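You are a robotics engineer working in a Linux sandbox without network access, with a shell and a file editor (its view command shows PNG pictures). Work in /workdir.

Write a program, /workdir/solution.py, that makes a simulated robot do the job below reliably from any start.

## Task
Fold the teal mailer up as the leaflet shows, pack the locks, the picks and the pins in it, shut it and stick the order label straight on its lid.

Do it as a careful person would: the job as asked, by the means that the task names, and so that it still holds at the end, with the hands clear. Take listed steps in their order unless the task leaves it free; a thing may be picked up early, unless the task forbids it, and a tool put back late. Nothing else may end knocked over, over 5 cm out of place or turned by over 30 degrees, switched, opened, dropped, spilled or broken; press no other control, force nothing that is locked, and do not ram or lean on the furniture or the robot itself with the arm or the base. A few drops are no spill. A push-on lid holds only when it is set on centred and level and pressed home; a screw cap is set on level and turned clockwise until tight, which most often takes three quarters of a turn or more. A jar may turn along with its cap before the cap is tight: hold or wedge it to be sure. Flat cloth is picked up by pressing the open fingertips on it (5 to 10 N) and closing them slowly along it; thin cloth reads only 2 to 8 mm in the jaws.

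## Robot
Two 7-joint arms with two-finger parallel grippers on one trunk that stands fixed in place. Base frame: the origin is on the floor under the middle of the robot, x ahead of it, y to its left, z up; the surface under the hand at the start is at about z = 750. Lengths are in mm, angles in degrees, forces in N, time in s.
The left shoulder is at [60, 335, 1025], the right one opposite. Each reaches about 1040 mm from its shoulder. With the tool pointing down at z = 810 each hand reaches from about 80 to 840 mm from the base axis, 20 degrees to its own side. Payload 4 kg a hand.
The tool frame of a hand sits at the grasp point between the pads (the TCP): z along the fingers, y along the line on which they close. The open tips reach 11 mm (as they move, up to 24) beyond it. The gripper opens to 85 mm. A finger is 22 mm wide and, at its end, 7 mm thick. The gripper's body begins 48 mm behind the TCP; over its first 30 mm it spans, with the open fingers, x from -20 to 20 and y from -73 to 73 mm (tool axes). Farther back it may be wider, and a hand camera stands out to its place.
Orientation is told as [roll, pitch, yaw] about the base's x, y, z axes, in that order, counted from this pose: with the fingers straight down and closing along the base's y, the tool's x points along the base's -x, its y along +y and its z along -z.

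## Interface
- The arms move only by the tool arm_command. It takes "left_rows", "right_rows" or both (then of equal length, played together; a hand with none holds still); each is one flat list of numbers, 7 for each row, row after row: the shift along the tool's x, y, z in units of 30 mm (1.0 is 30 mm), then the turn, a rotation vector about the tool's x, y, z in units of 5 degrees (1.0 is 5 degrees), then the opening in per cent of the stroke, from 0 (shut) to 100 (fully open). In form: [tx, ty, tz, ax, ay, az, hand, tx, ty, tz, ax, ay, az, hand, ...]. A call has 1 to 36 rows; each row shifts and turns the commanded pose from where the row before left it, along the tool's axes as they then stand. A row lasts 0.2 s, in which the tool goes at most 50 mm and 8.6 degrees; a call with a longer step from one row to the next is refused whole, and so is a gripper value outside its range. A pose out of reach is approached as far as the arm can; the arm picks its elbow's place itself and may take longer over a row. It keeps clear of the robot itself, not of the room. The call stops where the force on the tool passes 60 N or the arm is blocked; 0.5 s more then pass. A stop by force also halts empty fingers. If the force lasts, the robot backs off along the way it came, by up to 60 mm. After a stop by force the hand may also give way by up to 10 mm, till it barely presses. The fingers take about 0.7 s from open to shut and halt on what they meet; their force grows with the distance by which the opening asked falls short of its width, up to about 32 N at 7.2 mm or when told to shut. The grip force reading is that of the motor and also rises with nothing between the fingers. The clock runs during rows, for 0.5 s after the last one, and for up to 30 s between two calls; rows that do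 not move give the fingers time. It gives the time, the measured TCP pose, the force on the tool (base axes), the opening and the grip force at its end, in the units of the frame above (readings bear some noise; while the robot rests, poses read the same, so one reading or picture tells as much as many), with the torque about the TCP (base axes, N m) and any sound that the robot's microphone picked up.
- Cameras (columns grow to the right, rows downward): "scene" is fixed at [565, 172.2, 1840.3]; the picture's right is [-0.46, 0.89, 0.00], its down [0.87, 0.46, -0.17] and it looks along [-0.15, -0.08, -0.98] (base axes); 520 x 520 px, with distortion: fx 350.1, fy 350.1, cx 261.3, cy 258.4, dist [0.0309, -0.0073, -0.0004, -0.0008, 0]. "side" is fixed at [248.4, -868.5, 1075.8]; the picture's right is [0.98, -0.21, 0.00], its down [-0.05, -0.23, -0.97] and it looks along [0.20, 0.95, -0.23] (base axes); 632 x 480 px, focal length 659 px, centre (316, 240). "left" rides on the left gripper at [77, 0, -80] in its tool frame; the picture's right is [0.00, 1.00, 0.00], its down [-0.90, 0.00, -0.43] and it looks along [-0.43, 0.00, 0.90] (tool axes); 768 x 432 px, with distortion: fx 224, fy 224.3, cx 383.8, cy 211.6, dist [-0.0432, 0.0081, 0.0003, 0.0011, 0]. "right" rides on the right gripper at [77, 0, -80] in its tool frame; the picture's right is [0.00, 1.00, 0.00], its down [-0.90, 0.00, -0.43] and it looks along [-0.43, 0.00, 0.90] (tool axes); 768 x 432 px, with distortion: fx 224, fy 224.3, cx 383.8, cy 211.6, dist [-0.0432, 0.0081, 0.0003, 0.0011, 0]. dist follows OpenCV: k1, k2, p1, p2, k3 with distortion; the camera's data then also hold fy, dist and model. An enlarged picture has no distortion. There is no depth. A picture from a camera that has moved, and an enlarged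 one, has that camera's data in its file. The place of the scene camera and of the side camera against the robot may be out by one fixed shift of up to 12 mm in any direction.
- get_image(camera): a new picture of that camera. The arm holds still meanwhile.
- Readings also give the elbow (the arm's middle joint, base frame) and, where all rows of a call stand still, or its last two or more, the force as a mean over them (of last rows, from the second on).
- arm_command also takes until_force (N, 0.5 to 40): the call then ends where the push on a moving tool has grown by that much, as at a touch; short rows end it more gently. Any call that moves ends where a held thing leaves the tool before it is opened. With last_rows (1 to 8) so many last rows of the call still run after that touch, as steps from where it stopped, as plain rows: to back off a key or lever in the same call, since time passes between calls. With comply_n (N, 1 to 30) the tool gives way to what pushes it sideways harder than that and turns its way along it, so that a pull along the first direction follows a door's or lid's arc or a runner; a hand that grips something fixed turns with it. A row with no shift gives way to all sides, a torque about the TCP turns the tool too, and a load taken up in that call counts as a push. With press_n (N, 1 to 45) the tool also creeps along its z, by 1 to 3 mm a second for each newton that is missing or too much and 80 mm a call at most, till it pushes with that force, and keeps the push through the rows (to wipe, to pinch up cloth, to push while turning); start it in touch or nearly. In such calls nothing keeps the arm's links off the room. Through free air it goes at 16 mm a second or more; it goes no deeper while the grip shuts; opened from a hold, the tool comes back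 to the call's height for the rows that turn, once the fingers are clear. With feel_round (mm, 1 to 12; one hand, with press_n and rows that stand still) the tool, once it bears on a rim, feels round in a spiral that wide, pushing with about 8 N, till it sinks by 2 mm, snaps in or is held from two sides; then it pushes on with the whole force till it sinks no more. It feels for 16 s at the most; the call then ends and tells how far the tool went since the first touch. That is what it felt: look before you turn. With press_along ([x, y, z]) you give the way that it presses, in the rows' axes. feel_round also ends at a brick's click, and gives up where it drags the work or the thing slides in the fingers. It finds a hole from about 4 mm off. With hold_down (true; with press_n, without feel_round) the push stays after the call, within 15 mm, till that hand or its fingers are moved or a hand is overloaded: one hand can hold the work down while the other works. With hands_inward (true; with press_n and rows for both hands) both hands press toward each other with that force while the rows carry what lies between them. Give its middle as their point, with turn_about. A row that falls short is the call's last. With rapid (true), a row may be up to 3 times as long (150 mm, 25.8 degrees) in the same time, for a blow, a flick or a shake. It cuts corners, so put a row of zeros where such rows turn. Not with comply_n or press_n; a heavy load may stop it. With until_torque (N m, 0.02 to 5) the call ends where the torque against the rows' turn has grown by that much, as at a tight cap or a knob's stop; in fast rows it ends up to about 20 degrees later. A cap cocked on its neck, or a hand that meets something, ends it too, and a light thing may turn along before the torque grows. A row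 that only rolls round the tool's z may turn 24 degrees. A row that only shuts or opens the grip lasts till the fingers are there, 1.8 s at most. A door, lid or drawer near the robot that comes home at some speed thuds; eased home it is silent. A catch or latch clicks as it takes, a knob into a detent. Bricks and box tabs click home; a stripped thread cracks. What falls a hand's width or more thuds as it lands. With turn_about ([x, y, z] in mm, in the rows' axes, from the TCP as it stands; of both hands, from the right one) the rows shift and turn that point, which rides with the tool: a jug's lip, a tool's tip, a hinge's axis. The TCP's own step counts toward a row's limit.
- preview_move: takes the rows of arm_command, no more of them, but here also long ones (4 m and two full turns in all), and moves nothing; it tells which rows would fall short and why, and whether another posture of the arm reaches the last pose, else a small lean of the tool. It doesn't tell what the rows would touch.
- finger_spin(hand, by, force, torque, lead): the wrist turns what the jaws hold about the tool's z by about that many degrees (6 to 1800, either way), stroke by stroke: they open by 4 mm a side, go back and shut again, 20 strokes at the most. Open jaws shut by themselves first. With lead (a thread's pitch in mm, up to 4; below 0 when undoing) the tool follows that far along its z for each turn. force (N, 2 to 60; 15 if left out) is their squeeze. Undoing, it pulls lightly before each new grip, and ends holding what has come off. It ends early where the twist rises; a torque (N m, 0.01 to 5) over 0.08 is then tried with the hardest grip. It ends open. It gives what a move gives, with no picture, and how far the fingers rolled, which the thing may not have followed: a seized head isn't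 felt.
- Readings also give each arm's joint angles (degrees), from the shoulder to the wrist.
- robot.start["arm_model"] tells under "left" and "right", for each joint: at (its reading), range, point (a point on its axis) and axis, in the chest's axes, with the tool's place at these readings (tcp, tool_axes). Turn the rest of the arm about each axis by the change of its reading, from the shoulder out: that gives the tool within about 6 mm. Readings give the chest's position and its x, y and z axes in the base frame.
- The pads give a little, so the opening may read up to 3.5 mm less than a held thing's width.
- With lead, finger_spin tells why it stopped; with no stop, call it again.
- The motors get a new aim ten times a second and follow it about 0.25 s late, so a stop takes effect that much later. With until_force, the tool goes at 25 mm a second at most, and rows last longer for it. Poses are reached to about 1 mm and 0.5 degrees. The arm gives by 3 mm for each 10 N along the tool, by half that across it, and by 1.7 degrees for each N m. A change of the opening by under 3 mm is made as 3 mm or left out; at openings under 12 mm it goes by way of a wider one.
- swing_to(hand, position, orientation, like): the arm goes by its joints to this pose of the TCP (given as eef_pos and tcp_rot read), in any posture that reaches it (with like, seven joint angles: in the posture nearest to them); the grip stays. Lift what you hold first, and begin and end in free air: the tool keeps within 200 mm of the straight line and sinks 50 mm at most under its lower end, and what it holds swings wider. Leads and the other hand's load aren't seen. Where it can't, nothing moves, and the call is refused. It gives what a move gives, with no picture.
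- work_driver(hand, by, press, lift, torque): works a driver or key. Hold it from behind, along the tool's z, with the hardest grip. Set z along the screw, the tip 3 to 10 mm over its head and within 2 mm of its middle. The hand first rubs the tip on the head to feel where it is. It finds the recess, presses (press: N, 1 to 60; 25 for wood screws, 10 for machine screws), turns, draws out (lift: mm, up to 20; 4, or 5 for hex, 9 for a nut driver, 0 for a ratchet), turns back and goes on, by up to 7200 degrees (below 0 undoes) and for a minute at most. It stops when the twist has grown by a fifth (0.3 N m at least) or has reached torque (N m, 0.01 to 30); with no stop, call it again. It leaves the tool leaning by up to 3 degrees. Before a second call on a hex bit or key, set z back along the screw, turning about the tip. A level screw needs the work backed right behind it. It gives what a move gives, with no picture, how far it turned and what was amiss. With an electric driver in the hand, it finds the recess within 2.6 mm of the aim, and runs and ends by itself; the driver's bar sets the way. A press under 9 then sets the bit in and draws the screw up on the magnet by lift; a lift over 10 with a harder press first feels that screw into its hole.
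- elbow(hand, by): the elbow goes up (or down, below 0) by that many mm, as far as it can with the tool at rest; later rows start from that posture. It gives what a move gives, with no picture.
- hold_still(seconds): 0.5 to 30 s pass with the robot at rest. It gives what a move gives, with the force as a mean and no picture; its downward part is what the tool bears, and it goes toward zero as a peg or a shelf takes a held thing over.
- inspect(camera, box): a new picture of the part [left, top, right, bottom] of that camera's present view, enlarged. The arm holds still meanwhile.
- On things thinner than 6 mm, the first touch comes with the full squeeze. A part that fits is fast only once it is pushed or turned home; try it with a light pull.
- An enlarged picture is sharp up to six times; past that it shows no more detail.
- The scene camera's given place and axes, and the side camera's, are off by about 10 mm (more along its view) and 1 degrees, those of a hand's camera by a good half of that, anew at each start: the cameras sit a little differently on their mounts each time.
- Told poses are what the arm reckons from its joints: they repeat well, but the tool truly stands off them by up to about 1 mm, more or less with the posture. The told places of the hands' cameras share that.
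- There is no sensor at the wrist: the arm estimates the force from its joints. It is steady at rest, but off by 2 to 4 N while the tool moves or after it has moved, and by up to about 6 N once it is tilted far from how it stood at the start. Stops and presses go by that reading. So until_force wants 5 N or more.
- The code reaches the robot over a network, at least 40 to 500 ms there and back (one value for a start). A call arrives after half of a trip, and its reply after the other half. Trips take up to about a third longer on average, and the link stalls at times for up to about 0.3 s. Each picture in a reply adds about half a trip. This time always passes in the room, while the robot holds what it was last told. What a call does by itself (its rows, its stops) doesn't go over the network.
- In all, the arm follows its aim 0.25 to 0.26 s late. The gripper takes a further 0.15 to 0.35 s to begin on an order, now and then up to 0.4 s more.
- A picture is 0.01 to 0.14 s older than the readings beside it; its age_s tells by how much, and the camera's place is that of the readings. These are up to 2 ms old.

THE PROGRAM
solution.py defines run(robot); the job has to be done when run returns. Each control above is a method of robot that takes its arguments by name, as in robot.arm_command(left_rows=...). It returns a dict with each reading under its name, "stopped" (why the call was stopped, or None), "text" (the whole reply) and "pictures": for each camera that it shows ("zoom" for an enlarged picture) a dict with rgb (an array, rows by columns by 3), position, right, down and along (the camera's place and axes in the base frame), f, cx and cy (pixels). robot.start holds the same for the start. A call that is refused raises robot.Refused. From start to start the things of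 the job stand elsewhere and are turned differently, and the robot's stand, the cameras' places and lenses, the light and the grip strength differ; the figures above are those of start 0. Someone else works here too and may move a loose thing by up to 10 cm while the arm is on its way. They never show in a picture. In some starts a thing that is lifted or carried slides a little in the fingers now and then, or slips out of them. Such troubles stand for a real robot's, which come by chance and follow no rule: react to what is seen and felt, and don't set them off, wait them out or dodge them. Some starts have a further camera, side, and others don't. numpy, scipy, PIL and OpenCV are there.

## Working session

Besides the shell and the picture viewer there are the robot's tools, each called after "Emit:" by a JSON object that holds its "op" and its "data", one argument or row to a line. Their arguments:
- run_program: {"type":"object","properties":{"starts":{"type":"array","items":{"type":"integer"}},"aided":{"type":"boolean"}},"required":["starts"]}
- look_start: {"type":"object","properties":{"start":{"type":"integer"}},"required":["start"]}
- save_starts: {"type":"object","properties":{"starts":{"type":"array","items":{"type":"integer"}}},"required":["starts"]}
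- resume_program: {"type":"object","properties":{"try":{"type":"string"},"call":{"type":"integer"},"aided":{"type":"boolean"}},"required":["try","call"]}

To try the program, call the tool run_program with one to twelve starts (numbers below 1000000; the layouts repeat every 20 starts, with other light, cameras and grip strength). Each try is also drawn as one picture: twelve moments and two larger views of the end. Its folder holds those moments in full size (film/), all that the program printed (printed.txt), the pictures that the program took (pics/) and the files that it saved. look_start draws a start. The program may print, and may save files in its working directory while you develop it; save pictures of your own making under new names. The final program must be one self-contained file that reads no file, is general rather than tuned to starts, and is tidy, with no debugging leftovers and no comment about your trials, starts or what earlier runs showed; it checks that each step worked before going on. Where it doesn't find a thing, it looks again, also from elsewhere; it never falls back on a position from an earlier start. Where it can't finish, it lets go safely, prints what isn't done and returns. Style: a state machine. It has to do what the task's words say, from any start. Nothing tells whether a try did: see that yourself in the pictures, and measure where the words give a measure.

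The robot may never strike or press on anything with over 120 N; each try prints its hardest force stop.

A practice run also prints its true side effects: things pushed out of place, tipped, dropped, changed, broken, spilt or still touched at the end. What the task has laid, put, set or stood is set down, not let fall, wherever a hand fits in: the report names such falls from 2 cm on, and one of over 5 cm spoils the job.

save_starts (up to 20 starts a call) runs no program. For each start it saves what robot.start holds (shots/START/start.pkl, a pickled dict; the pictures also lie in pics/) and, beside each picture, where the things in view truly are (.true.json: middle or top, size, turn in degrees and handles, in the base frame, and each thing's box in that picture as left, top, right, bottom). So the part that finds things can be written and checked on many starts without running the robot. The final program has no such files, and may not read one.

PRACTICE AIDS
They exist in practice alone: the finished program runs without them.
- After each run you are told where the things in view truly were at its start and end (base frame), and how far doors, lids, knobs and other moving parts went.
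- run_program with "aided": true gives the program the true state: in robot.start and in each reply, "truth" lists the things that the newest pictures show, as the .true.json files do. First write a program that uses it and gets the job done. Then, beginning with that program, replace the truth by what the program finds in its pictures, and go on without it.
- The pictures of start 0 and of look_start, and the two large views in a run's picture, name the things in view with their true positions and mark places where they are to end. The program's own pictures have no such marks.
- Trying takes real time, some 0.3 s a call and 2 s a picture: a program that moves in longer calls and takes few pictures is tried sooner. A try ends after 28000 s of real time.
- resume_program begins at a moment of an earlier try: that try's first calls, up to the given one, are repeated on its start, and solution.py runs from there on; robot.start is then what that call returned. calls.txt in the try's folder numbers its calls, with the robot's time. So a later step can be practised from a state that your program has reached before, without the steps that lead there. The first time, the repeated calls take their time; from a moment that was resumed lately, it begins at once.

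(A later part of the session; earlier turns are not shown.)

Emit:
{"op": "run_program", "data": {
  "starts": [0,2,5,11,16,18],
  "aided": true
}}

```text
start 0: the program ran to its end; ended at 20 s after 10 calls; force stops 0; side effects: none; picture: runs/056_start0/film.png
truly, at the start (base frame, mm): teal mailer middle [387.0, 94.0, 751.0], turned -90.0 degrees; locks middle [470.0, 456.0, 767.0], turned -99.0 degrees; teal mailer inside top [391.0, 94.0, 753.0], turned -90.0 degrees; picks middle [333.0, 484.0, 767.0], turned -97.0 degrees; pins middle [401.0, 470.0, 767.0], turned -106.0 degrees; order label middle [396.0, -253.0, 825.0], turned -89.0 degrees; goods board middle [401.0, 470.0, 754.0], turned -102.0 degrees; teal mailer right outer wall middle [387.0, -22.0, 751.0], turned to -0.0 degrees (shut 90.0, open 0.0); parcel middle [592.0, 620.0, 785.0], turned -90.0 degrees; teal mailer right front ear middle [310.0, -13.0, 751.0], turned to -0.0 degrees (shut 90.0, open 0.0); teal mailer right wall top middle [387.0, -53.0, 751.0], turned to -0.0 degrees (shut 90.0, open 0.0); teal mailer front wall middle [308.0, 94.0, 751.0], turned to 0.0 degrees (shut 90.0, open 0.0); teal mailer right back ear middle [465.0, -13.0, 751.0], turned to 0.0 degrees (shut 90.0, open 0.0); teal mailer back wall middle [466.0, 94.0, 751.0], turned to -0.0 degrees (shut 90.0, open 0.0); teal mailer right inner wall middle [387.0, -83.0, 751.0], turned to -0.0 degrees (shut 90.0, open 0.0); label cassette middle [620.0, 420.0, 774.0], turned -90.0 degrees
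truly, at the end (base frame, mm): teal mailer middle [387.0, 94.0, 751.0], turned -90.0 degrees; locks middle [470.0, 456.0, 767.0], turned -99.0 degrees; teal mailer inside top [391.0, 94.0, 753.0], turned -90.0 degrees; picks middle [333.0, 484.0, 767.0], turned -97.0 degrees; pins middle [401.0, 470.0, 767.0], turned -106.0 degrees; order label middle [396.0, -253.0, 825.0], turned -89.0 degrees; teal mailer left wall top middle [387.0, 241.0, 751.0], turned to -0.0 degrees (shut 90.0, open 0.0); teal mailer left inner wall middle [387.0, 271.0, 751.0], turned to -0.0 degrees (shut 90.0, open 0.0); teal mailer right wall top middle [387.0, -53.0, 751.0], turned to -0.0 degrees (shut 90.0, open 0.0); teal mailer right inner wall middle [387.0, -83.0, 751.0], turned to -0.0 degrees (shut 90.0, open 0.0); teal mailer right outer wall middle [387.0, -22.0, 751.0], turned to -0.0 degrees (shut 90.0, open 0.0); teal mailer left outer wall middle [387.0, 210.0, 751.0], turned to -0.0 degrees (shut 90.0, open 0.0); teal mailer right back ear middle [465.0, -13.0, 751.0], turned to 0.0 degrees (shut 90.0, open 0.0); teal mailer left back ear middle [465.0, 201.0, 751.0], turned to 0.0 degrees (shut 90.0, open 0.0); teal mailer right front ear middle [310.0, -13.0, 751.0], turned to -0.0 degrees (shut 90.0, open 0.0); teal mailer left front ear middle [309.0, 201.0, 751.0], turned to -0.0 degrees (shut 90.0, open 0.0)
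truly, parts that move: teal mailer right outer wall turns from 90 (shut) to 0 (open) degrees: -0 at the start, -0 to -0 on the way, -0 at the end; teal mailer right front ear turns from 90 (shut) to 0 (open) degrees: -0 at the start, -0 to -0 on the way, -0 at the end; teal mailer right wall top turns from 90 (shut) to 0 (open) degrees: -0 at the start, -0 to -0 on the way, -0 at the end; teal mailer front wall turns from 90 (shut) to 0 (open) degrees: 0 at the start, 0 to 0 on the way, 0 at the end; teal mailer right back ear turns from 90 (shut) to 0 (open) degrees: 0 at the start, 0 to 0 on the way, 0 at the end; teal mailer back wall turns from 90 (shut) to 0 (open) degrees: -0 at the start, -0 to -0 on the way, -0 at the end; teal mailer right inner wall turns from 90 (shut) to 0 (open) degrees: -0 at the start, -0 to -0 on the way, -0 at the end; teal mailer left back ear turns from 90 (shut) to 0 (open) degrees: 0 at the start, 0 to 0 on the way, 0 at the end

start 2: the program ran to its end; ended at 21 s after 10 calls; force stops 0; side effects: none; picture: runs/056_start2/film.png
truly, at the start (base frame, mm): teal mailer middle [320.0, -35.0, 751.0], turned -117.0 degrees; locks middle [351.0, 356.0, 767.0], turned -7.0 degrees; teal mailer inside top [324.0, -37.0, 753.0], turned -117.0 degrees; picks middle [325.0, 219.0, 767.0], turned -5.0 degrees; pins middle [338.0, 287.0, 767.0], turned -14.0 degrees; order label middle [341.0, -412.0, 825.0], turned -90.0 degrees; label cassette middle [570.0, 270.0, 774.0], turned -90.0 degrees; pencil middle [590.0, 197.0, 753.0], turned -90.0 degrees; pencil middle [590.0, 173.0, 753.0], turned -90.0 degrees; goods board middle [338.0, 287.0, 754.0], turned -10.0 degrees; pencil middle [590.0, 149.0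, 753.0], turned -90.0 degrees; teal mailer left inner wall middle [399.0, 123.0, 751.0], turned to -0.0 degrees (shut 90.0, open 0.0); pencil middle [590.0, 125.0, 753.0], turned -90.0 degrees; teal mailer left wall top middle [386.0, 96.0, 751.0], turned to -0.0 degrees (shut 90.0, open 0.0); parcel middle [542.0, 470.0, 785.0], turned -90.0 degrees; teal mailer right lid wing middle [418.0, -192.0, 751.0], turned to 0.0 degrees (shut 90.0, open 0.0)
truly, at the end (base frame, mm): teal mailer middle [320.0, -35.0, 751.0], turned -117.0 degrees; locks middle [351.0, 356.0, 767.0], turned -7.0 degrees; teal mailer inside top [324.0, -37.0, 753.0], turned -117.0 degrees; picks middle [325.0, 219.0, 767.0], turned -5.0 degrees; pins middle [338.0, 287.0, 767.0], turned -14.0 degrees; order label middle [341.0, -412.0, 825.0], turned -90.0 degrees; teal mailer left outer wall middle [372.0, 69.0, 751.0], turned to -0.0 degrees (shut 90.0, open 0.0); teal mailer left back ear middle [438.0, 26.0, 751.0], turned to 0.0 degrees (shut 90.0, open 0.0); teal mailer left wall top middle [386.0, 96.0, 751.0], turned to -0.0 degrees (shut 90.0, open 0.0); teal mailer left inner wall middle [399.0, 123.0, 751.0], turned to -0.0 degrees (shut 90.0, open 0.0); teal mailer right lid wing middle [418.0, -192.0, 751.0], turned to 0.0 degrees (shut 90.0, open 0.0); label feeder middle [391.0, -412.0, 787.0], turned -90.0 degrees; teal mailer left front ear middle [299.0, 95.0, 751.0], turned to -0.0 degrees (shut 90.0, open 0.0); teal mailer back wall middle [391.0, -71.0, 751.0], turned to -0.0 degrees (shut 90.0, open 0.0); teal mailer right back ear middle [342.0, -166.0, 751.0], turned to 0.0 degrees (shut 90.0, open 0.0); teal mailer left lid wing middle [504.0, -19.0, 751.0], turned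 to 0.0 degrees (shut 90.0, open 0.0)
truly, parts that move: teal mailer left inner wall turns from 90 (shut) to 0 (open) degrees: -0 at the start, -0 to -0 on the way, -0 at the end; teal mailer left wall top turns from 90 (shut) to 0 (open) degrees: -0 at the start, -0 to -0 on the way, -0 at the end; teal mailer right lid wing turns from 90 (shut) to 0 (open) degrees: 0 at the start, 0 to 0 on the way, 0 at the end; teal mailer lid turns from 90 (shut) to 0 (open) degrees: -0 at the start, -0 to -0 on the way, -0 at the end; teal mailer right back ear turns from 90 (shut) to 0 (open) degrees: 0 at the start, 0 to 0 on the way, 0 at the end; teal mailer back wall turns from 90 (shut) to 0 (open) degrees: -0 at the start, -0 to -0 on the way, -0 at the end; teal mailer tuck flap turns from 90 (shut) to 0 (open) degrees: -0 at the start, -0 to -0 on the way, -0 at the end; teal mailer left back ear turns from 90 (shut) to 0 (open) degrees: 0 at the start, 0 to 0 on the way, 0 at the end

start 5: the program ran to its end; ended at 20 s after 10 calls; force stops 0; side effects: none; picture: runs/056_start5/film.png
truly, at the start (base frame, mm): teal mailer middle [511.0, 155.0, 751.0], turned -107.0 degrees; locks middle [485.0, 487.0, 767.0], turned 86.0 degrees; teal mailer inside top [514.0, 153.0, 753.0], turned -107.0 degrees; picks middle [624.0, 471.0, 767.0], turned 88.0 degrees; pins middle [554.0, 479.0, 767.0], turned 79.0 degrees; order label middle [490.0, -258.0, 825.0], turned -91.0 degrees; teal mailer right inner wall middle [460.0, -15.0, 751.0], turned to -0.0 degrees (shut 90.0, open 0.0); teal mailer right wall top middle [468.0, 14.0, 751.0], turned to -0.0 degrees (shut 90.0, open 0.0); teal mailer right front ear middle [405.0, 74.0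, 751.0], turned to -0.0 degrees (shut 90.0, open 0.0); teal mailer right outer wall middle [477.0, 43.0, 751.0], turned to -0.0 degrees (shut 90.0, open 0.0); teal mailer right back ear middle [554.0, 29.0, 751.0], turned to 0.0 degrees (shut 90.0, open 0.0); goods board middle [554.0, 479.0, 754.0], turned 83.0 degrees; teal mailer front wall middle [435.0, 177.0, 751.0], turned to 0.0 degrees (shut 90.0, open 0.0); label feeder middle [540.0, -258.0, 787.0], turned -91.0 degrees; teal mailer left front ear middle [467.0, 280.0, 751.0], turned to -0.0 degrees (shut 90.0, open 0.0); teal mailer right lid wing middle [633.0, 17.0, 751.0], turned to 0.0 degrees (shut 90.0, open 0.0)
truly, at the end (base frame, mm): teal mailer middle [511.0, 155.0, 751.0], turned -107.0 degrees; locks middle [485.0, 487.0, 767.0], turned 86.0 degrees; teal mailer inside top [514.0, 153.0, 753.0], turned -107.0 degrees; picks middle [624.0, 471.0, 767.0], turned 88.0 degrees; pins middle [554.0, 479.0, 767.0], turned 79.0 degrees; order label middle [490.0, -258.0, 825.0], turned -91.0 degrees; teal mailer left wall top middle [553.0, 295.0, 751.0], turned to -0.0 degrees (shut 90.0, open 0.0); teal mailer left outer wall middle [544.0, 266.0, 751.0], turned to -0.0 degrees (shut 90.0, open 0.0); teal mailer left inner wall middle [561.0, 324.0, 751.0], turned to -0.0 degrees (shut 90.0, open 0.0); teal mailer right back ear middle [554.0, 29.0, 751.0], turned to 0.0 degrees (shut 90.0, open 0.0); teal mailer right wall top middle [468.0, 14.0, 751.0], turned to -0.0 degrees (shut 90.0, open 0.0); teal mailer left front ear middle [467.0, 280.0, 751.0], turned to -0.0 degrees (shut 90.0, open 0.0); teal mailer right inner wall middle [460.0, -15.0, 751.0], turned to -0.0 degrees (shut 90.0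, open 0.0); teal mailer right outer wall middle [477.0, 43.0, 751.0], turned to -0.0 degrees (shut 90.0, open 0.0); teal mailer right lid wing middle [633.0, 17.0, 751.0], turned to 0.0 degrees (shut 90.0, open 0.0); teal mailer left back ear middle [616.0, 235.0, 751.0], turned to 0.0 degrees (shut 90.0, open 0.0)
truly, parts that move: teal mailer right inner wall turns from 90 (shut) to 0 (open) degrees: -0 at the start, -0 to -0 on the way, -0 at the end; teal mailer right wall top turns from 90 (shut) to 0 (open) degrees: -0 at the start, -0 to -0 on the way, -0 at the end; teal mailer right front ear turns from 90 (shut) to 0 (open) degrees: -0 at the start, -0 to -0 on the way, -0 at the end; teal mailer right outer wall turns from 90 (shut) to 0 (open) degrees: -0 at the start, -0 to -0 on the way, -0 at the end; teal mailer right back ear turns from 90 (shut) to 0 (open) degrees: 0 at the start, 0 to 0 on the way, 0 at the end; teal mailer front wall turns from 90 (shut) to 0 (open) degrees: 0 at the start, 0 to 0 on the way, 0 at the end; teal mailer left front ear turns from 90 (shut) to 0 (open) degrees: -0 at the start, -0 to -0 on the way, -0 at the end; teal mailer right lid wing turns from 90 (shut) to 0 (open) degrees: 0 at the start, 0 to 0 on the way, 0 at the end

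start 11: the program ran to its end; ended at 18 s after 10 calls; force stops 0; side effects: none; picture: runs/056_start11/film.png
truly, at the start (base frame, mm): teal mailer middle [550.0, -30.0, 751.0], turned -69.0 degrees; locks middle [592.0, 316.0, 767.0], turned -131.0 degrees; teal mailer inside top [554.0, -29.0, 753.0], turned -69.0 degrees; picks middle [492.0, 413.0, 767.0], turned -129.0 degrees; pins middle [542.0, 365.0, 767.0], turned -138.0 degrees; order label middle [508.0, -357.0, 825.0], turned -91.0 degrees; goods board middle [542.0, 365.0, 754.0], turned -134.0 degrees; teal mailer front wall middle [477.0, -59.0, 751.0], turned to 0.0 degrees (shut 90.0, open 0.0); teal mailer left inner wall middle [486.0, 134.0, 751.0], turned to -0.0 degrees (shut 90.0, open 0.0); teal mailer right front ear middle [517.0, -159.0, 751.0], turned to -0.0 degrees (shut 90.0, open 0.0); teal mailer left wall top middle [497.0, 106.0, 751.0], turned to -0.0 degrees (shut 90.0, open 0.0); teal mailer left front ear middle [439.0, 41.0, 751.0], turned to -0.0 degrees (shut 90.0, open 0.0); teal mailer right outer wall middle [592.0, -138.0, 751.0], turned to -0.0 degrees (shut 90.0, open 0.0); teal mailer left back ear middle [584.0, 98.0, 751.0], turned to 0.0 degrees (shut 90.0, open 0.0); teal mailer left outer wall middle [508.0, 78.0, 751.0], turned to -0.0 degrees (shut 90.0, open 0.0); teal mailer right wall top middle [604.0, -167.0, 751.0], turned to -0.0 degrees (shut 90.0, open 0.0)
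truly, at the end (base frame, mm): teal mailer middle [550.0, -30.0, 751.0], turned -69.0 degrees; locks middle [592.0, 316.0, 767.0], turned -131.0 degrees; teal mailer inside top [554.0, -29.0, 753.0], turned -69.0 degrees; picks middle [492.0, 413.0, 767.0], turned -129.0 degrees; pins middle [542.0, 365.0, 767.0], turned -138.0 degrees; order label middle [508.0, -357.0, 825.0], turned -91.0 degrees; teal mailer right wall top middle [604.0, -167.0, 751.0], turned to -0.0 degrees (shut 90.0, open 0.0); teal mailer right outer wall middle [592.0, -138.0, 751.0], turned to -0.0 degrees (shut 90.0, open 0.0); teal mailer right inner wall middle [615.0, -195.0, 751.0], turned to -0.0 degrees (shut 90.0, open 0.0); teal mailer left back ear middle [584.0, 98.0, 751.0], turned to 0.0 degrees (shut 90.0, open 0.0); teal mailer right front ear middle [517.0, -159.0, 751.0], turned to -0.0 degrees (shut 90.0, open 0.0); teal mailer left lid wing middle [661.0, 117.0, 751.0], turned to 0.0 degrees (shut 90.0, open 0.0); teal mailer left wall top middle [497.0, 106.0, 751.0], turned to -0.0 degrees (shut 90.0, open 0.0); teal mailer left inner wall middle [486.0, 134.0, 751.0], turned to -0.0 degrees (shut 90.0, open 0.0); teal mailer left outer wall middle [508.0, 78.0, 751.0], turned to -0.0 degrees (shut 90.0, open 0.0); teal mailer right back ear middle [662.0, -102.0, 751.0], turned to 0.0 degrees (shut 90.0, open 0.0)
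truly, parts that move: teal mailer front wall turns from 90 (shut) to 0 (open) degrees: 0 at the start, 0 to 0 on the way, 0 at the end; teal mailer left inner wall turns from 90 (shut) to 0 (open) degrees: -0 at the start, -0 to -0 on the way, -0 at the end; teal mailer right front ear turns from 90 (shut) to 0 (open) degrees: -0 at the start, -0 to -0 on the way, -0 at the end; teal mailer left wall top turns from 90 (shut) to 0 (open) degrees: -0 at the start, -0 to -0 on the way, -0 at the end; teal mailer left front ear turns from 90 (shut) to 0 (open) degrees: -0 at the start, -0 to -0 on the way, -0 at the end; teal mailer right outer wall turns from 90 (shut) to 0 (open) degrees: -0 at the start, -0 to -0 on the way, -0 at the end; teal mailer left back ear turns from 90 (shut) to 0 (open) degrees: 0 at the start, 0 to 0 on the way, 0 at the end; teal mailer left outer wall turns from 90 (shut) to 0 (open) degrees: -0 at the start, -0 to -0 on the way, -0 at the end

start 16: the program ran to its end; ended at 19 s after 10 calls; force stops 0; side effects: none; picture: runs/056_start16/film.png
truly, at the start (base frame, mm): teal mailer middle [431.0, -147.0, 751.0], turned -55.0 degrees; locks middle [390.0, 174.0, 767.0], turned 108.0 degrees; teal mailer inside top [435.0, -145.0, 753.0], turned -55.0 degrees; picks middle [525.0, 212.0, 767.0], turned 110.0 degrees; pins middle [457.0, 193.0, 767.0], turned 101.0 degrees; order label middle [442.0, -449.0, 825.0], turned -90.0 degrees; goods board middle [457.0, 193.0, 754.0], turned 105.0 degrees; label cassette middle [670.0, 220.0, 774.0], turned -90.0 degrees; teal mailer left lid wing middle [503.0, 23.0, 751.0], turned to 0.0 degrees (shut 90.0, open 0.0); pencil middle [690.0, 147.0, 753.0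], turned -90.0 degrees; pencil middle [690.0, 123.0, 753.0], turned -90.0 degrees; pencil middle [690.0, 99.0, 753.0], turned -90.0 degrees; pencil middle [690.0, 75.0, 753.0], turned -90.0 degrees; teal mailer left back ear middle [432.0, -15.0, 751.0], turned to 0.0 degrees (shut 90.0, open 0.0); teal mailer tuck flap middle [619.0, -14.0, 751.0], turned to -0.0 degrees (shut 90.0, open 0.0); teal mailer lid middle [559.0, -57.0, 751.0], turned to -0.0 degrees (shut 90.0, open 0.0)
truly, at the end (base frame, mm): teal mailer middle [431.0, -147.0, 751.0], turned -55.0 degrees; locks middle [390.0, 174.0, 767.0], turned 108.0 degrees; teal mailer inside top [435.0, -145.0, 753.0], turned -55.0 degrees; picks middle [525.0, 212.0, 767.0], turned 110.0 degrees; pins middle [457.0, 193.0, 767.0], turned 101.0 degrees; order label middle [442.0, -449.0, 825.0], turned -90.0 degrees; teal mailer right front ear middle [430.0, -280.0, 751.0], turned to -0.0 degrees (shut 90.0, open 0.0); teal mailer left back ear middle [432.0, -15.0, 751.0], turned to 0.0 degrees (shut 90.0, open 0.0); teal mailer left lid wing middle [503.0, 23.0, 751.0], turned to 0.0 degrees (shut 90.0, open 0.0); teal mailer right outer wall middle [499.0, -242.0, 751.0], turned to -0.0 degrees (shut 90.0, open 0.0); teal mailer right wall top middle [517.0, -267.0, 751.0], turned to -0.0 degrees (shut 90.0, open 0.0); teal mailer right inner wall middle [534.0, -292.0, 751.0], turned to -0.0 degrees (shut 90.0, open 0.0); teal mailer front wall middle [367.0, -193.0, 751.0], turned to 0.0 degrees (shut 90.0, open 0.0); teal mailer left wall top middle [346.0, -28.0, 751.0], turned to -0.0 degrees (shut 90.0, open 0.0); teal mailer left inner wall middle [329.0, -3.0, 751.0], turned to -0.0 degrees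 (shut 90.0, open 0.0); teal mailer left outer wall middle [364.0, -53.0, 751.0], turned to -0.0 degrees (shut 90.0, open 0.0)
truly, parts that move: teal mailer left lid wing turns from 90 (shut) to 0 (open) degrees: 0 at the start, 0 to 0 on the way, 0 at the end; teal mailer left back ear turns from 90 (shut) to 0 (open) degrees: 0 at the start, 0 to 0 on the way, 0 at the end; teal mailer tuck flap turns from 90 (shut) to 0 (open) degrees: -0 at the start, -0 to -0 on the way, -0 at the end; teal mailer lid turns from 90 (shut) to 0 (open) degrees: -0 at the start, -0 to -0 on the way, -0 at the end; teal mailer right front ear turns from 90 (shut) to 0 (open) degrees: -0 at the start, -0 to -0 on the way, -0 at the end; teal mailer right wall top turns from 90 (shut) to 0 (open) degrees: -0 at the start, -0 to -0 on the way, -0 at the end; teal mailer right outer wall turns from 90 (shut) to 0 (open) degrees: -0 at the start, -0 to -0 on the way, -0 at the end; teal mailer right inner wall turns from 90 (shut) to 0 (open) degrees: -0 at the start, -0 to -0 on the way, -0 at the end

start 18: the program ran to its end; ended at 18 s after 10 calls; force stops 0; side effects: none; picture: runs/056_start18/film.png
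truly, at the start (base frame, mm): teal mailer middle [354.0, -87.0, 751.0], turned -83.0 degrees; locks middle [486.0, 220.0, 767.0], turned -88.0 degrees; teal mailer inside top [358.0, -87.0, 753.0], turned -83.0 degrees; picks middle [346.0, 223.0, 767.0], turned -86.0 degrees; pins middle [416.0, 222.0, 767.0], turned -95.0 degrees; order label middle [403.0, -459.0, 825.0], turned -90.0 degrees; teal mailer right lid wing middle [522.0, -164.0, 751.0], turned to 0.0 degrees (shut 90.0, open 0.0); teal mailer right back ear middle [444.0, -184.0, 751.0], turned to 0.0 degrees (shut 90.0, open 0.0); teal mailer lid middle [509.0, -68.0, 751.0], turned to -0.0 degrees (shut 90.0, open 0.0); teal mailer back wall middle [432.0, -77.0, 751.0], turned to -0.0 degrees (shut 90.0, open 0.0); teal mailer tuck flap middle [582.0, -58.0, 751.0], turned to -0.0 degrees (shut 90.0, open 0.0); teal mailer right outer wall middle [369.0, -202.0, 751.0], turned to -0.0 degrees (shut 90.0, open 0.0); teal mailer right wall top middle [372.0, -233.0, 751.0], turned to -0.0 degrees (shut 90.0, open 0.0); label cassette middle [620.0, 220.0, 774.0], turned -90.0 degrees; teal mailer right inner wall middle [376.0, -263.0, 751.0], turned to -0.0 degrees (shut 90.0, open 0.0); goods board middle [416.0, 222.0, 754.0], turned -91.0 degrees
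truly, at the end (base frame, mm): teal mailer middle [354.0, -87.0, 751.0], turned -83.0 degrees; locks middle [486.0, 220.0, 767.0], turned -88.0 degrees; teal mailer inside top [358.0, -87.0, 753.0], turned -83.0 degrees; picks middle [346.0, 223.0, 767.0], turned -86.0 degrees; pins middle [416.0, 222.0, 767.0], turned -95.0 degrees; order label middle [403.0, -459.0, 825.0], turned -90.0 degrees; teal mailer right wall top middle [372.0, -233.0, 751.0], turned to -0.0 degrees (shut 90.0, open 0.0); teal mailer right inner wall middle [376.0, -263.0, 751.0], turned to -0.0 degrees (shut 90.0, open 0.0); teal mailer left wall top middle [335.0, 58.0, 751.0], turned to -0.0 degrees (shut 90.0, open 0.0); teal mailer left inner wall middle [332.0, 88.0, 751.0], turned to 0.0 degrees (shut 90.0, open 0.0); teal mailer right outer wall middle [369.0, -202.0, 751.0], turned to -0.0 degrees (shut 90.0, open 0.0); teal mailer left outer wall middle [339.0, 28.0, 751.0], turned to -0.0 degrees (shut 90.0, open 0.0); teal mailer left back ear middle [417.0, 29.0, 751.0], turned to 0.0 degrees (shut 90.0, open 0.0); teal mailer right front ear middle [290.0, -204.0, 751.0], turned to -0.0 degrees (shut 90.0, open 0.0); teal mailer right back ear middle [444.0, -184.0, 751.0], turned to 0.0 degrees (shut 90.0, open 0.0); teal mailer left front ear middle [263.0, 9.0, 751.0], turned to -0.0 degrees (shut 90.0, open 0.0)
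truly, parts that move: teal mailer right lid wing turns from 90 (shut) to 0 (open) degrees: 0 at the start, 0 to 0 on the way, 0 at the end; teal mailer right back ear turns from 90 (shut) to 0 (open) degrees: 0 at the start, 0 to 0 on the way, 0 at the end; teal mailer lid turns from 90 (shut) to 0 (open) degrees: -0 at the start, -0 to -0 on the way, -0 at the end; teal mailer back wall turns from 90 (shut) to 0 (open) degrees: -0 at the start, -0 to -0 on the way, -0 at the end; teal mailer tuck flap turns from 90 (shut) to 0 (open) degrees: -0 at the start, -0 to -0 on the way, -0 at the end; teal mailer right outer wall turns from 90 (shut) to 0 (open) degrees: -0 at the start, -0 to -0 on the way, -0 at the end; teal mailer right wall top turns from 90 (shut) to 0 (open) degrees: -0 at the start, -0 to -0 on the way, -0 at the end; teal mailer right inner wall turns from 90 (shut) to 0 (open) degrees: -0 at the start, -0 to -0 on the way, -0 at the end
```

```bash
cd /workdir; for d in $(ls -d runs/* | tail -6); do echo $d; cut -c1-200 $d/log.txt | grep -v '^#.*| *$'; tail -3 $d/printed.txt | cut -c1-200; done; ls $d
```

```text
runs/056_start0
#1 survey l[446 512 325] r[375 30 333] | box(387,94,1;-90)
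[452.  98. 750.] [387.0, 94.0, 751.0]
time 18.6
runs/056_start11
#1 survey l[493 314 309] r[454 -68 327] | box(550,-30,1;-69)
[608. -18. 750.] [550.0, -30.0, 751.0]
time 17.4
runs/056_start16
#1 survey l[519 162 309] r[456 -296 317] | box(431,-147,1;-55)
[ 472. -114.  750.] [431.0, -147.0, 751.0]
time 17.6
runs/056_start18
#1 survey l[511 182 309] r[512 -180 309] | box(354,-87,1;-83)
[392. -86. 750.] [354.0, -87.0, 751.0]
time 17.6
runs/056_start2
#1 survey l[482 253 309] r[432 -155 308] | box(320,-35,1;-117)
[ 412. -122.  750.] [320.0, -35.0, 751.0]
time 19.5
runs/056_start5
#1 survey l[399 483 333] r[375 -28 309] | box(511,155,1;-107)
[552. 146. 750.] [511.0, 155.0, 751.0]
time 18.9
calls.txt
film
film.png
log.txt
pics
printed.txt
solution.py
view000.pkl
view003.pkl
view004.pkl
view006.pkl
view007.pkl
view009.pkl
view010.pkl
```

```bash
cd /workdir; ls; ls src dev; wc -l src/* dev/*.py; cat src/a_base.py src/b_arms.py
```

```text
__pycache__
dev
pics
runs
shots
solution.py
src
start0
dev:
e1.py
e2.py
e3.py
e4.py
e5.py
e6.py
e7.py
fitk.py
hook.py
jl.py
layouts.pkl
lib0.py
log.sh
m1.py
mk.py
mk2.py
sheet.py
st.py
st_old.py
vis.py

src:
a_base.py
b_arms.py
c_sight.py
d_job.py
   93 src/a_base.py
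  170 src/b_arms.py
  279 src/c_sight.py
   23 src/d_job.py
   22 dev/e1.py
   28 dev/e2.py
   27 dev/e3.py
   13 dev/e4.py
    7 dev/e5.py
   10 dev/e6.py
   18 dev/e7.py
   24 dev/fitk.py
   57 dev/hook.py
   13 dev/jl.py
  186 dev/lib0.py
    2 dev/m1.py
    9 dev/mk.py
    5 dev/mk2.py
   19 dev/sheet.py
  269 dev/st.py
   83 dev/st_old.py
   18 dev/vis.py
 1375 total
"""Fold the teal mailer, pack it, shut it and label it with a two-armed robot.

The job is a state machine (class Job). Things are found by fitting their outlines to
the hand cameras' pictures (class Sight); the arms are driven by fingertip goals (class Arms).

Most goals are given in the mailer's own frame: the origin lies on the bench under the
middle of its floor, u runs to the right, v toward the lid and w up. Lengths are in mm,
angles in degrees, forces in N. `side` is +1 for the right and -1 for the left.
"""
import math
from collections import namedtuple

import cv2
import numpy as np
from scipy.optimize import least_squares
from scipy.spatial.transform import Rotation

U, V, W = np.eye(3)
BENCH_Z = 750.0
HAND = {-1: "left", 1: "right"}


class Setback(Exception):
    """A step did not go as it should."""


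# ---------------------------------------------------------------- geometry

def sin(degrees):
    return math.sin(math.radians(degrees))


def cos(degrees):
    return math.cos(math.radians(degrees))


def bearing(vector):
    return math.degrees(math.atan2(vector[1], vector[0]))


def wrap(degrees, period=360.0):
    return (degrees + period / 2) % period - period / 2


def vec(*parts):
    return np.array(parts, float)


def unit(vector):
    return np.asarray(vector, float) / np.linalg.norm(vector)


def turn(axis, degrees):
    return Rotation.from_rotvec(unit(axis) * math.radians(degrees)).as_matrix()


def spin(rotvec):
    return Rotation.from_rotvec(rotvec).as_matrix()


def rotvec(matrix):
    return Rotation.from_matrix(matrix).as_rotvec()


def ramp(at, *keys):
    """Piecewise linear function through the (argument, value) keys."""
    return float(np.interp(at, *zip(*keys)))


def leaning(to_u, to_v, camera):
    """Tool axes of a hand that leans by so many degrees toward +u and +v, its camera toward `camera`."""
    lean = math.hypot(to_u, to_v)
    z = -W * cos(lean) - (unit([to_u, to_v, 0]) * sin(lean) if lean else 0)
    x = unit(camera - z * (z @ camera))
    return np.column_stack([x, np.cross(z, x), z])


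class Frame:
    """An upright frame on the bench; yaw is the bearing of its u axis."""

    def __init__(self, x, y, z, yaw):
        self.origin, self.yaw, self.axes = vec(x, y, z), yaw, turn(W, yaw)

    def to_base(self, points):
        return self.origin + np.asarray(points, float) @ self.axes.T

    def to_local(self, points):
        return (np.asarray(points, float) - self.origin) @ self.axes

    def moved(self, shift, by=0.0):
        return Frame(*self.to_base(shift), self.yaw + by)


# ---------------------------------------------------------------- arms

# A goal for the middle of the fingertips: place, tool axes, gap of the jaws, force to exert.
Aim = namedtuple("Aim", "tip axes gap push", defaults=(0.0, None))
# A commanded pose of the TCP in the base frame.
Pose = namedtuple("Pose", "tcp axes gap")

STROKE = 85.0
FINGERS_DOWN = np.diag([-1.0, 1.0, -1.0])
SHOULDER = {"left": vec(60, 335, 1025), "right": vec(60, -335, 1025)}
UPPER_ARM, FOREARM, WRIST_TO_TCP = 421.0, 314.0, 310.0
MAX_ROWS, MAX_SHIFT, MAX_TURN = 36, 45.0, 8.0


def finger_reach(gap):
    """How far the fingertips stand beyond the TCP; they advance on an arc as they shut."""
    return math.sqrt(57.5 ** 2 - (gap / 2 - 5.5) ** 2) - 33.0


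def regapped(aim, gap):
    """The aim that leaves the hand where it is and only changes the gap."""
    return aim._replace(tip=aim.tip + aim.axes[:, 2] * (finger_reach(gap) - finger_reach(aim.gap)), gap=gap)


def shifted(aim, shift):
    return aim._replace(tip=np.add(aim.tip, shift))


def drawn_back(aim, by):
    return shifted(aim, -by * aim.axes[:, 2])


def pushing(aim, *force):
    return aim._replace(push=vec(*force))


class Arms:
    """Turns fingertip goals into rows for arm_command and keeps track of the commanded poses."""

    def __init__(self, robot):
        self.robot, self.reply, self.clicks = robot, robot.start, 0
        self.poses = {hand: self.measured(hand) for hand in SHOULDER}

    def measured(self, hand):
        axes = Rotation.from_euler("xyz", self.reply[hand + "_tcp_rot"], degrees=True).as_matrix() @ FINGERS_DOWN
        return Pose(vec(*self.reply[hand + "_eef_pos"]), axes, min(max(self.gap(hand), 0.0), STROKE))

    def gap(self, hand):
        return self.reply[hand + "_opening"]

    def tip(self, hand, frame):
        """Where the fingertips really are, whatever they push on."""
        pose = self.measured(hand)
        return frame.to_local(pose.tcp + pose.axes[:, 2] * finger_reach(pose.gap))

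    def pose(self, hand, frame, aim):
        """The pose to command: the aim, plus what the arm will give under the aim's push."""
        axes, tip = frame.axes @ aim.axes, frame.to_base(aim.tip)
        along = axes[:, 2]
        tcp = tip - along * finger_reach(aim.gap)
        if aim.push is None:
            return Pose(tcp, axes, aim.gap)
        force = frame.axes @ aim.push
        shoulder, wrist = SHOULDER[hand], tcp - WRIST_TO_TCP * along
        span, out = np.clip(np.linalg.norm(wrist - shoulder), 150, 730), unit(wrist - shoulder)
        foot = (UPPER_ARM ** 2 - FOREARM ** 2 + span ** 2) / (2 * span)
        elbow = shoulder + out * foot + unit(W - out * out[2]) * math.sqrt(max(UPPER_ARM ** 2 - foot ** 2, 1))
        across = unit(np.cross(elbow - shoulder, wrist - elbow))
        joints = ((shoulder, W, 1030), (shoulder, across, 1030), (shoulder, unit(elbow - shoulder), 1030),
                  (elbow, across, 1030), (wrist, unit(wrist - elbow), 700),
                  (wrist, unit(np.cross(wrist - elbow, along) + 1e-6 * across), 700))
        give, twist = 0.15 * (force + along * (along @ force)), np.zeros(3)
        for place, axis, stiffness in joints:
            bend = axis * (axis @ np.cross(tip - place, force)) / (1000 * stiffness)
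            give, twist = give + np.cross(bend, tcp - place), twist + bend
        return Pose(tcp + give, spin(twist) @ axes, aim.gap)

    @staticmethod
    def row_count(start, end, step):
        angle = math.degrees(np.linalg.norm(rotvec(start.axes.T @ end.axes)))
        return max(1, math.ceil(np.linalg.norm(end.tcp - start.tcp) / step - 1e-6), math.ceil(angle / MAX_TURN))

    @staticmethod
    def line(start, end, count):
        by = rotvec(start.axes.T @ end.axes)
        return [Pose(start.tcp + (end.tcp - start.tcp) * t, start.axes @ spin(by * t), end.gap)
                for t in np.arange(1, count + 1) / count]

    @staticmethod
    def lean_and_bearing(hand, pose):
        """Splits the axes into a lean and the camera's bearing, counted so that the wrist does not wind up."""
        along = pose.axes[:, 2]
        axis = np.cross(-W, along)
        angle = math.atan2(np.linalg.norm(axis), -along[2])
        lean = unit(axis) * angle if angle > 1e-6 else np.zeros(3)
        outward = bearing(pose.tcp - SHOULDER[hand])
        return lean, outward + wrap(bearing(spin(-lean) @ pose.axes[:, 0]) - outward)

    def flight(self, hand, start, end, height):
        """Poses that rise to the height, cross over to the end and only then sink to it."""
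        def raised(pose):
            return pose._replace(tcp=pose.tcp + W * max(0, height - pose.tcp[2] - pose.axes[2, 2] * finger_reach(pose.gap)))
        first, last = raised(start), raised(end)
        (lean0, bearing0), (lean1, bearing1) = self.lean_and_bearing(hand, first), self.lean_and_bearing(hand, last)
        angle = math.degrees(np.linalg.norm(lean1 - lean0)) + abs(bearing1 - bearing0)
        count = max(1, math.ceil(np.linalg.norm(last.tcp - first.tcp) / MAX_SHIFT), math.ceil(angle / MAX_TURN))
        path = self.line(start, first, self.row_count(start, first, MAX_SHIFT))
        for t in np.arange(1, count + 1) / count:
            axes = spin(lean0 + (lean1 - lean0) * t) @ turn(W, bearing0 + (bearing1 - bearing0) * t + 180) @ FINGERS_DOWN
            path.append(Pose(first.tcp + (last.tcp - first.tcp) * t, axes, end.gap))
        return path + self.line(last, end, self.row_count(last, end, MAX_SHIFT))

    @staticmethod
    def rows(start, path):
        rows = []
        for pose in path:
            rows += [*(start.axes.T @ (pose.tcp - start.tcp) / 30), *(np.degrees(rotvec(start.axes.T @ pose.axes)) / 5),
                     min(max(100 * pose.gap / STROKE, 0), 100)]
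            start = pose
        return [float(number) for number in rows]

    def play(self, paths):
        """Plays the hands' poses row by row, side by side; raises Setback if that is cut short."""
        length = max(map(len, paths.values()))
        paths = {hand: path + path[-1:] * (length - len(path)) for hand, path in paths.items()}
        for first in range(0, length, MAX_ROWS):
            parts = {hand: path[first:first + MAX_ROWS] for hand, path in paths.items()}
            self.reply = self.robot.arm_command(**{hand + "_rows": self.rows(self.poses[hand], part)
                                                   for hand, part in parts.items()})
            self.clicks += "click" in self.reply["text"]
            trouble = self.reply["stopped"] or ("out of reach" in self.reply["text"] and "a pose is out of reach")
            for hand, part in parts.items():
                self.poses[hand] = self.measured(hand)._replace(gap=self.poses[hand].gap) if trouble else part[-1]
            if trouble:
                raise Setback(trouble)

    def move(self, frame, step=MAX_SHIFT, **aims):
        """Takes each named hand along straight lines through its aims, in step with the other."""
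        paths, now = {hand: [] for hand in aims}, dict(self.poses)
        for index in range(max(map(len, aims.values()))):
            goals = {hand: self.pose(hand, frame, route[min(index, len(route) - 1)]) for hand, route in aims.items()}
            count = max(self.row_count(now[hand], goal, step) for hand, goal in goals.items())
            for hand, goal in goals.items():
                paths[hand] += self.line(now[hand], goal, count)
            now = goals
        self.play(paths)

    def fly(self, frame, height=0.0, **aims):
        """Takes each named hand through free air, with its fingertips at least so high, to its aim."""
        self.play({hand: self.flight(hand, self.poses[hand], self.pose(hand, frame, aim), frame.origin[2] + height)
                   for hand, aim in aims.items()})

    def unwind(self, height):
        """Lifts both hands and rolls the last joints to the middle of their range."""
        paths = {}
        for hand, start in self.poses.items():
            model = self.robot.start["arm_model"][hand]
            sense = np.sign(np.dot(model["axis"][6], model["tool_axes"][2]))
            roll = -sense * self.reply[hand + "_joint angles"][6]
            top = Pose(start.tcp + W * max(0, height - start.tcp[2]), start.axes, STROKE)
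            count = math.ceil(abs(roll) / 22) + 1
            paths[hand] = self.line(start, top, self.row_count(start, top, MAX_SHIFT))
            paths[hand] += [top._replace(axes=top.axes @ turn(W, roll * t)) for t in np.arange(1, count + 1) / count]
        self.play(paths)

    def wait(self, seconds):
        self.reply = self.robot.hold_still(seconds=seconds)
        self.clicks += "click" in self.reply["text"]
```

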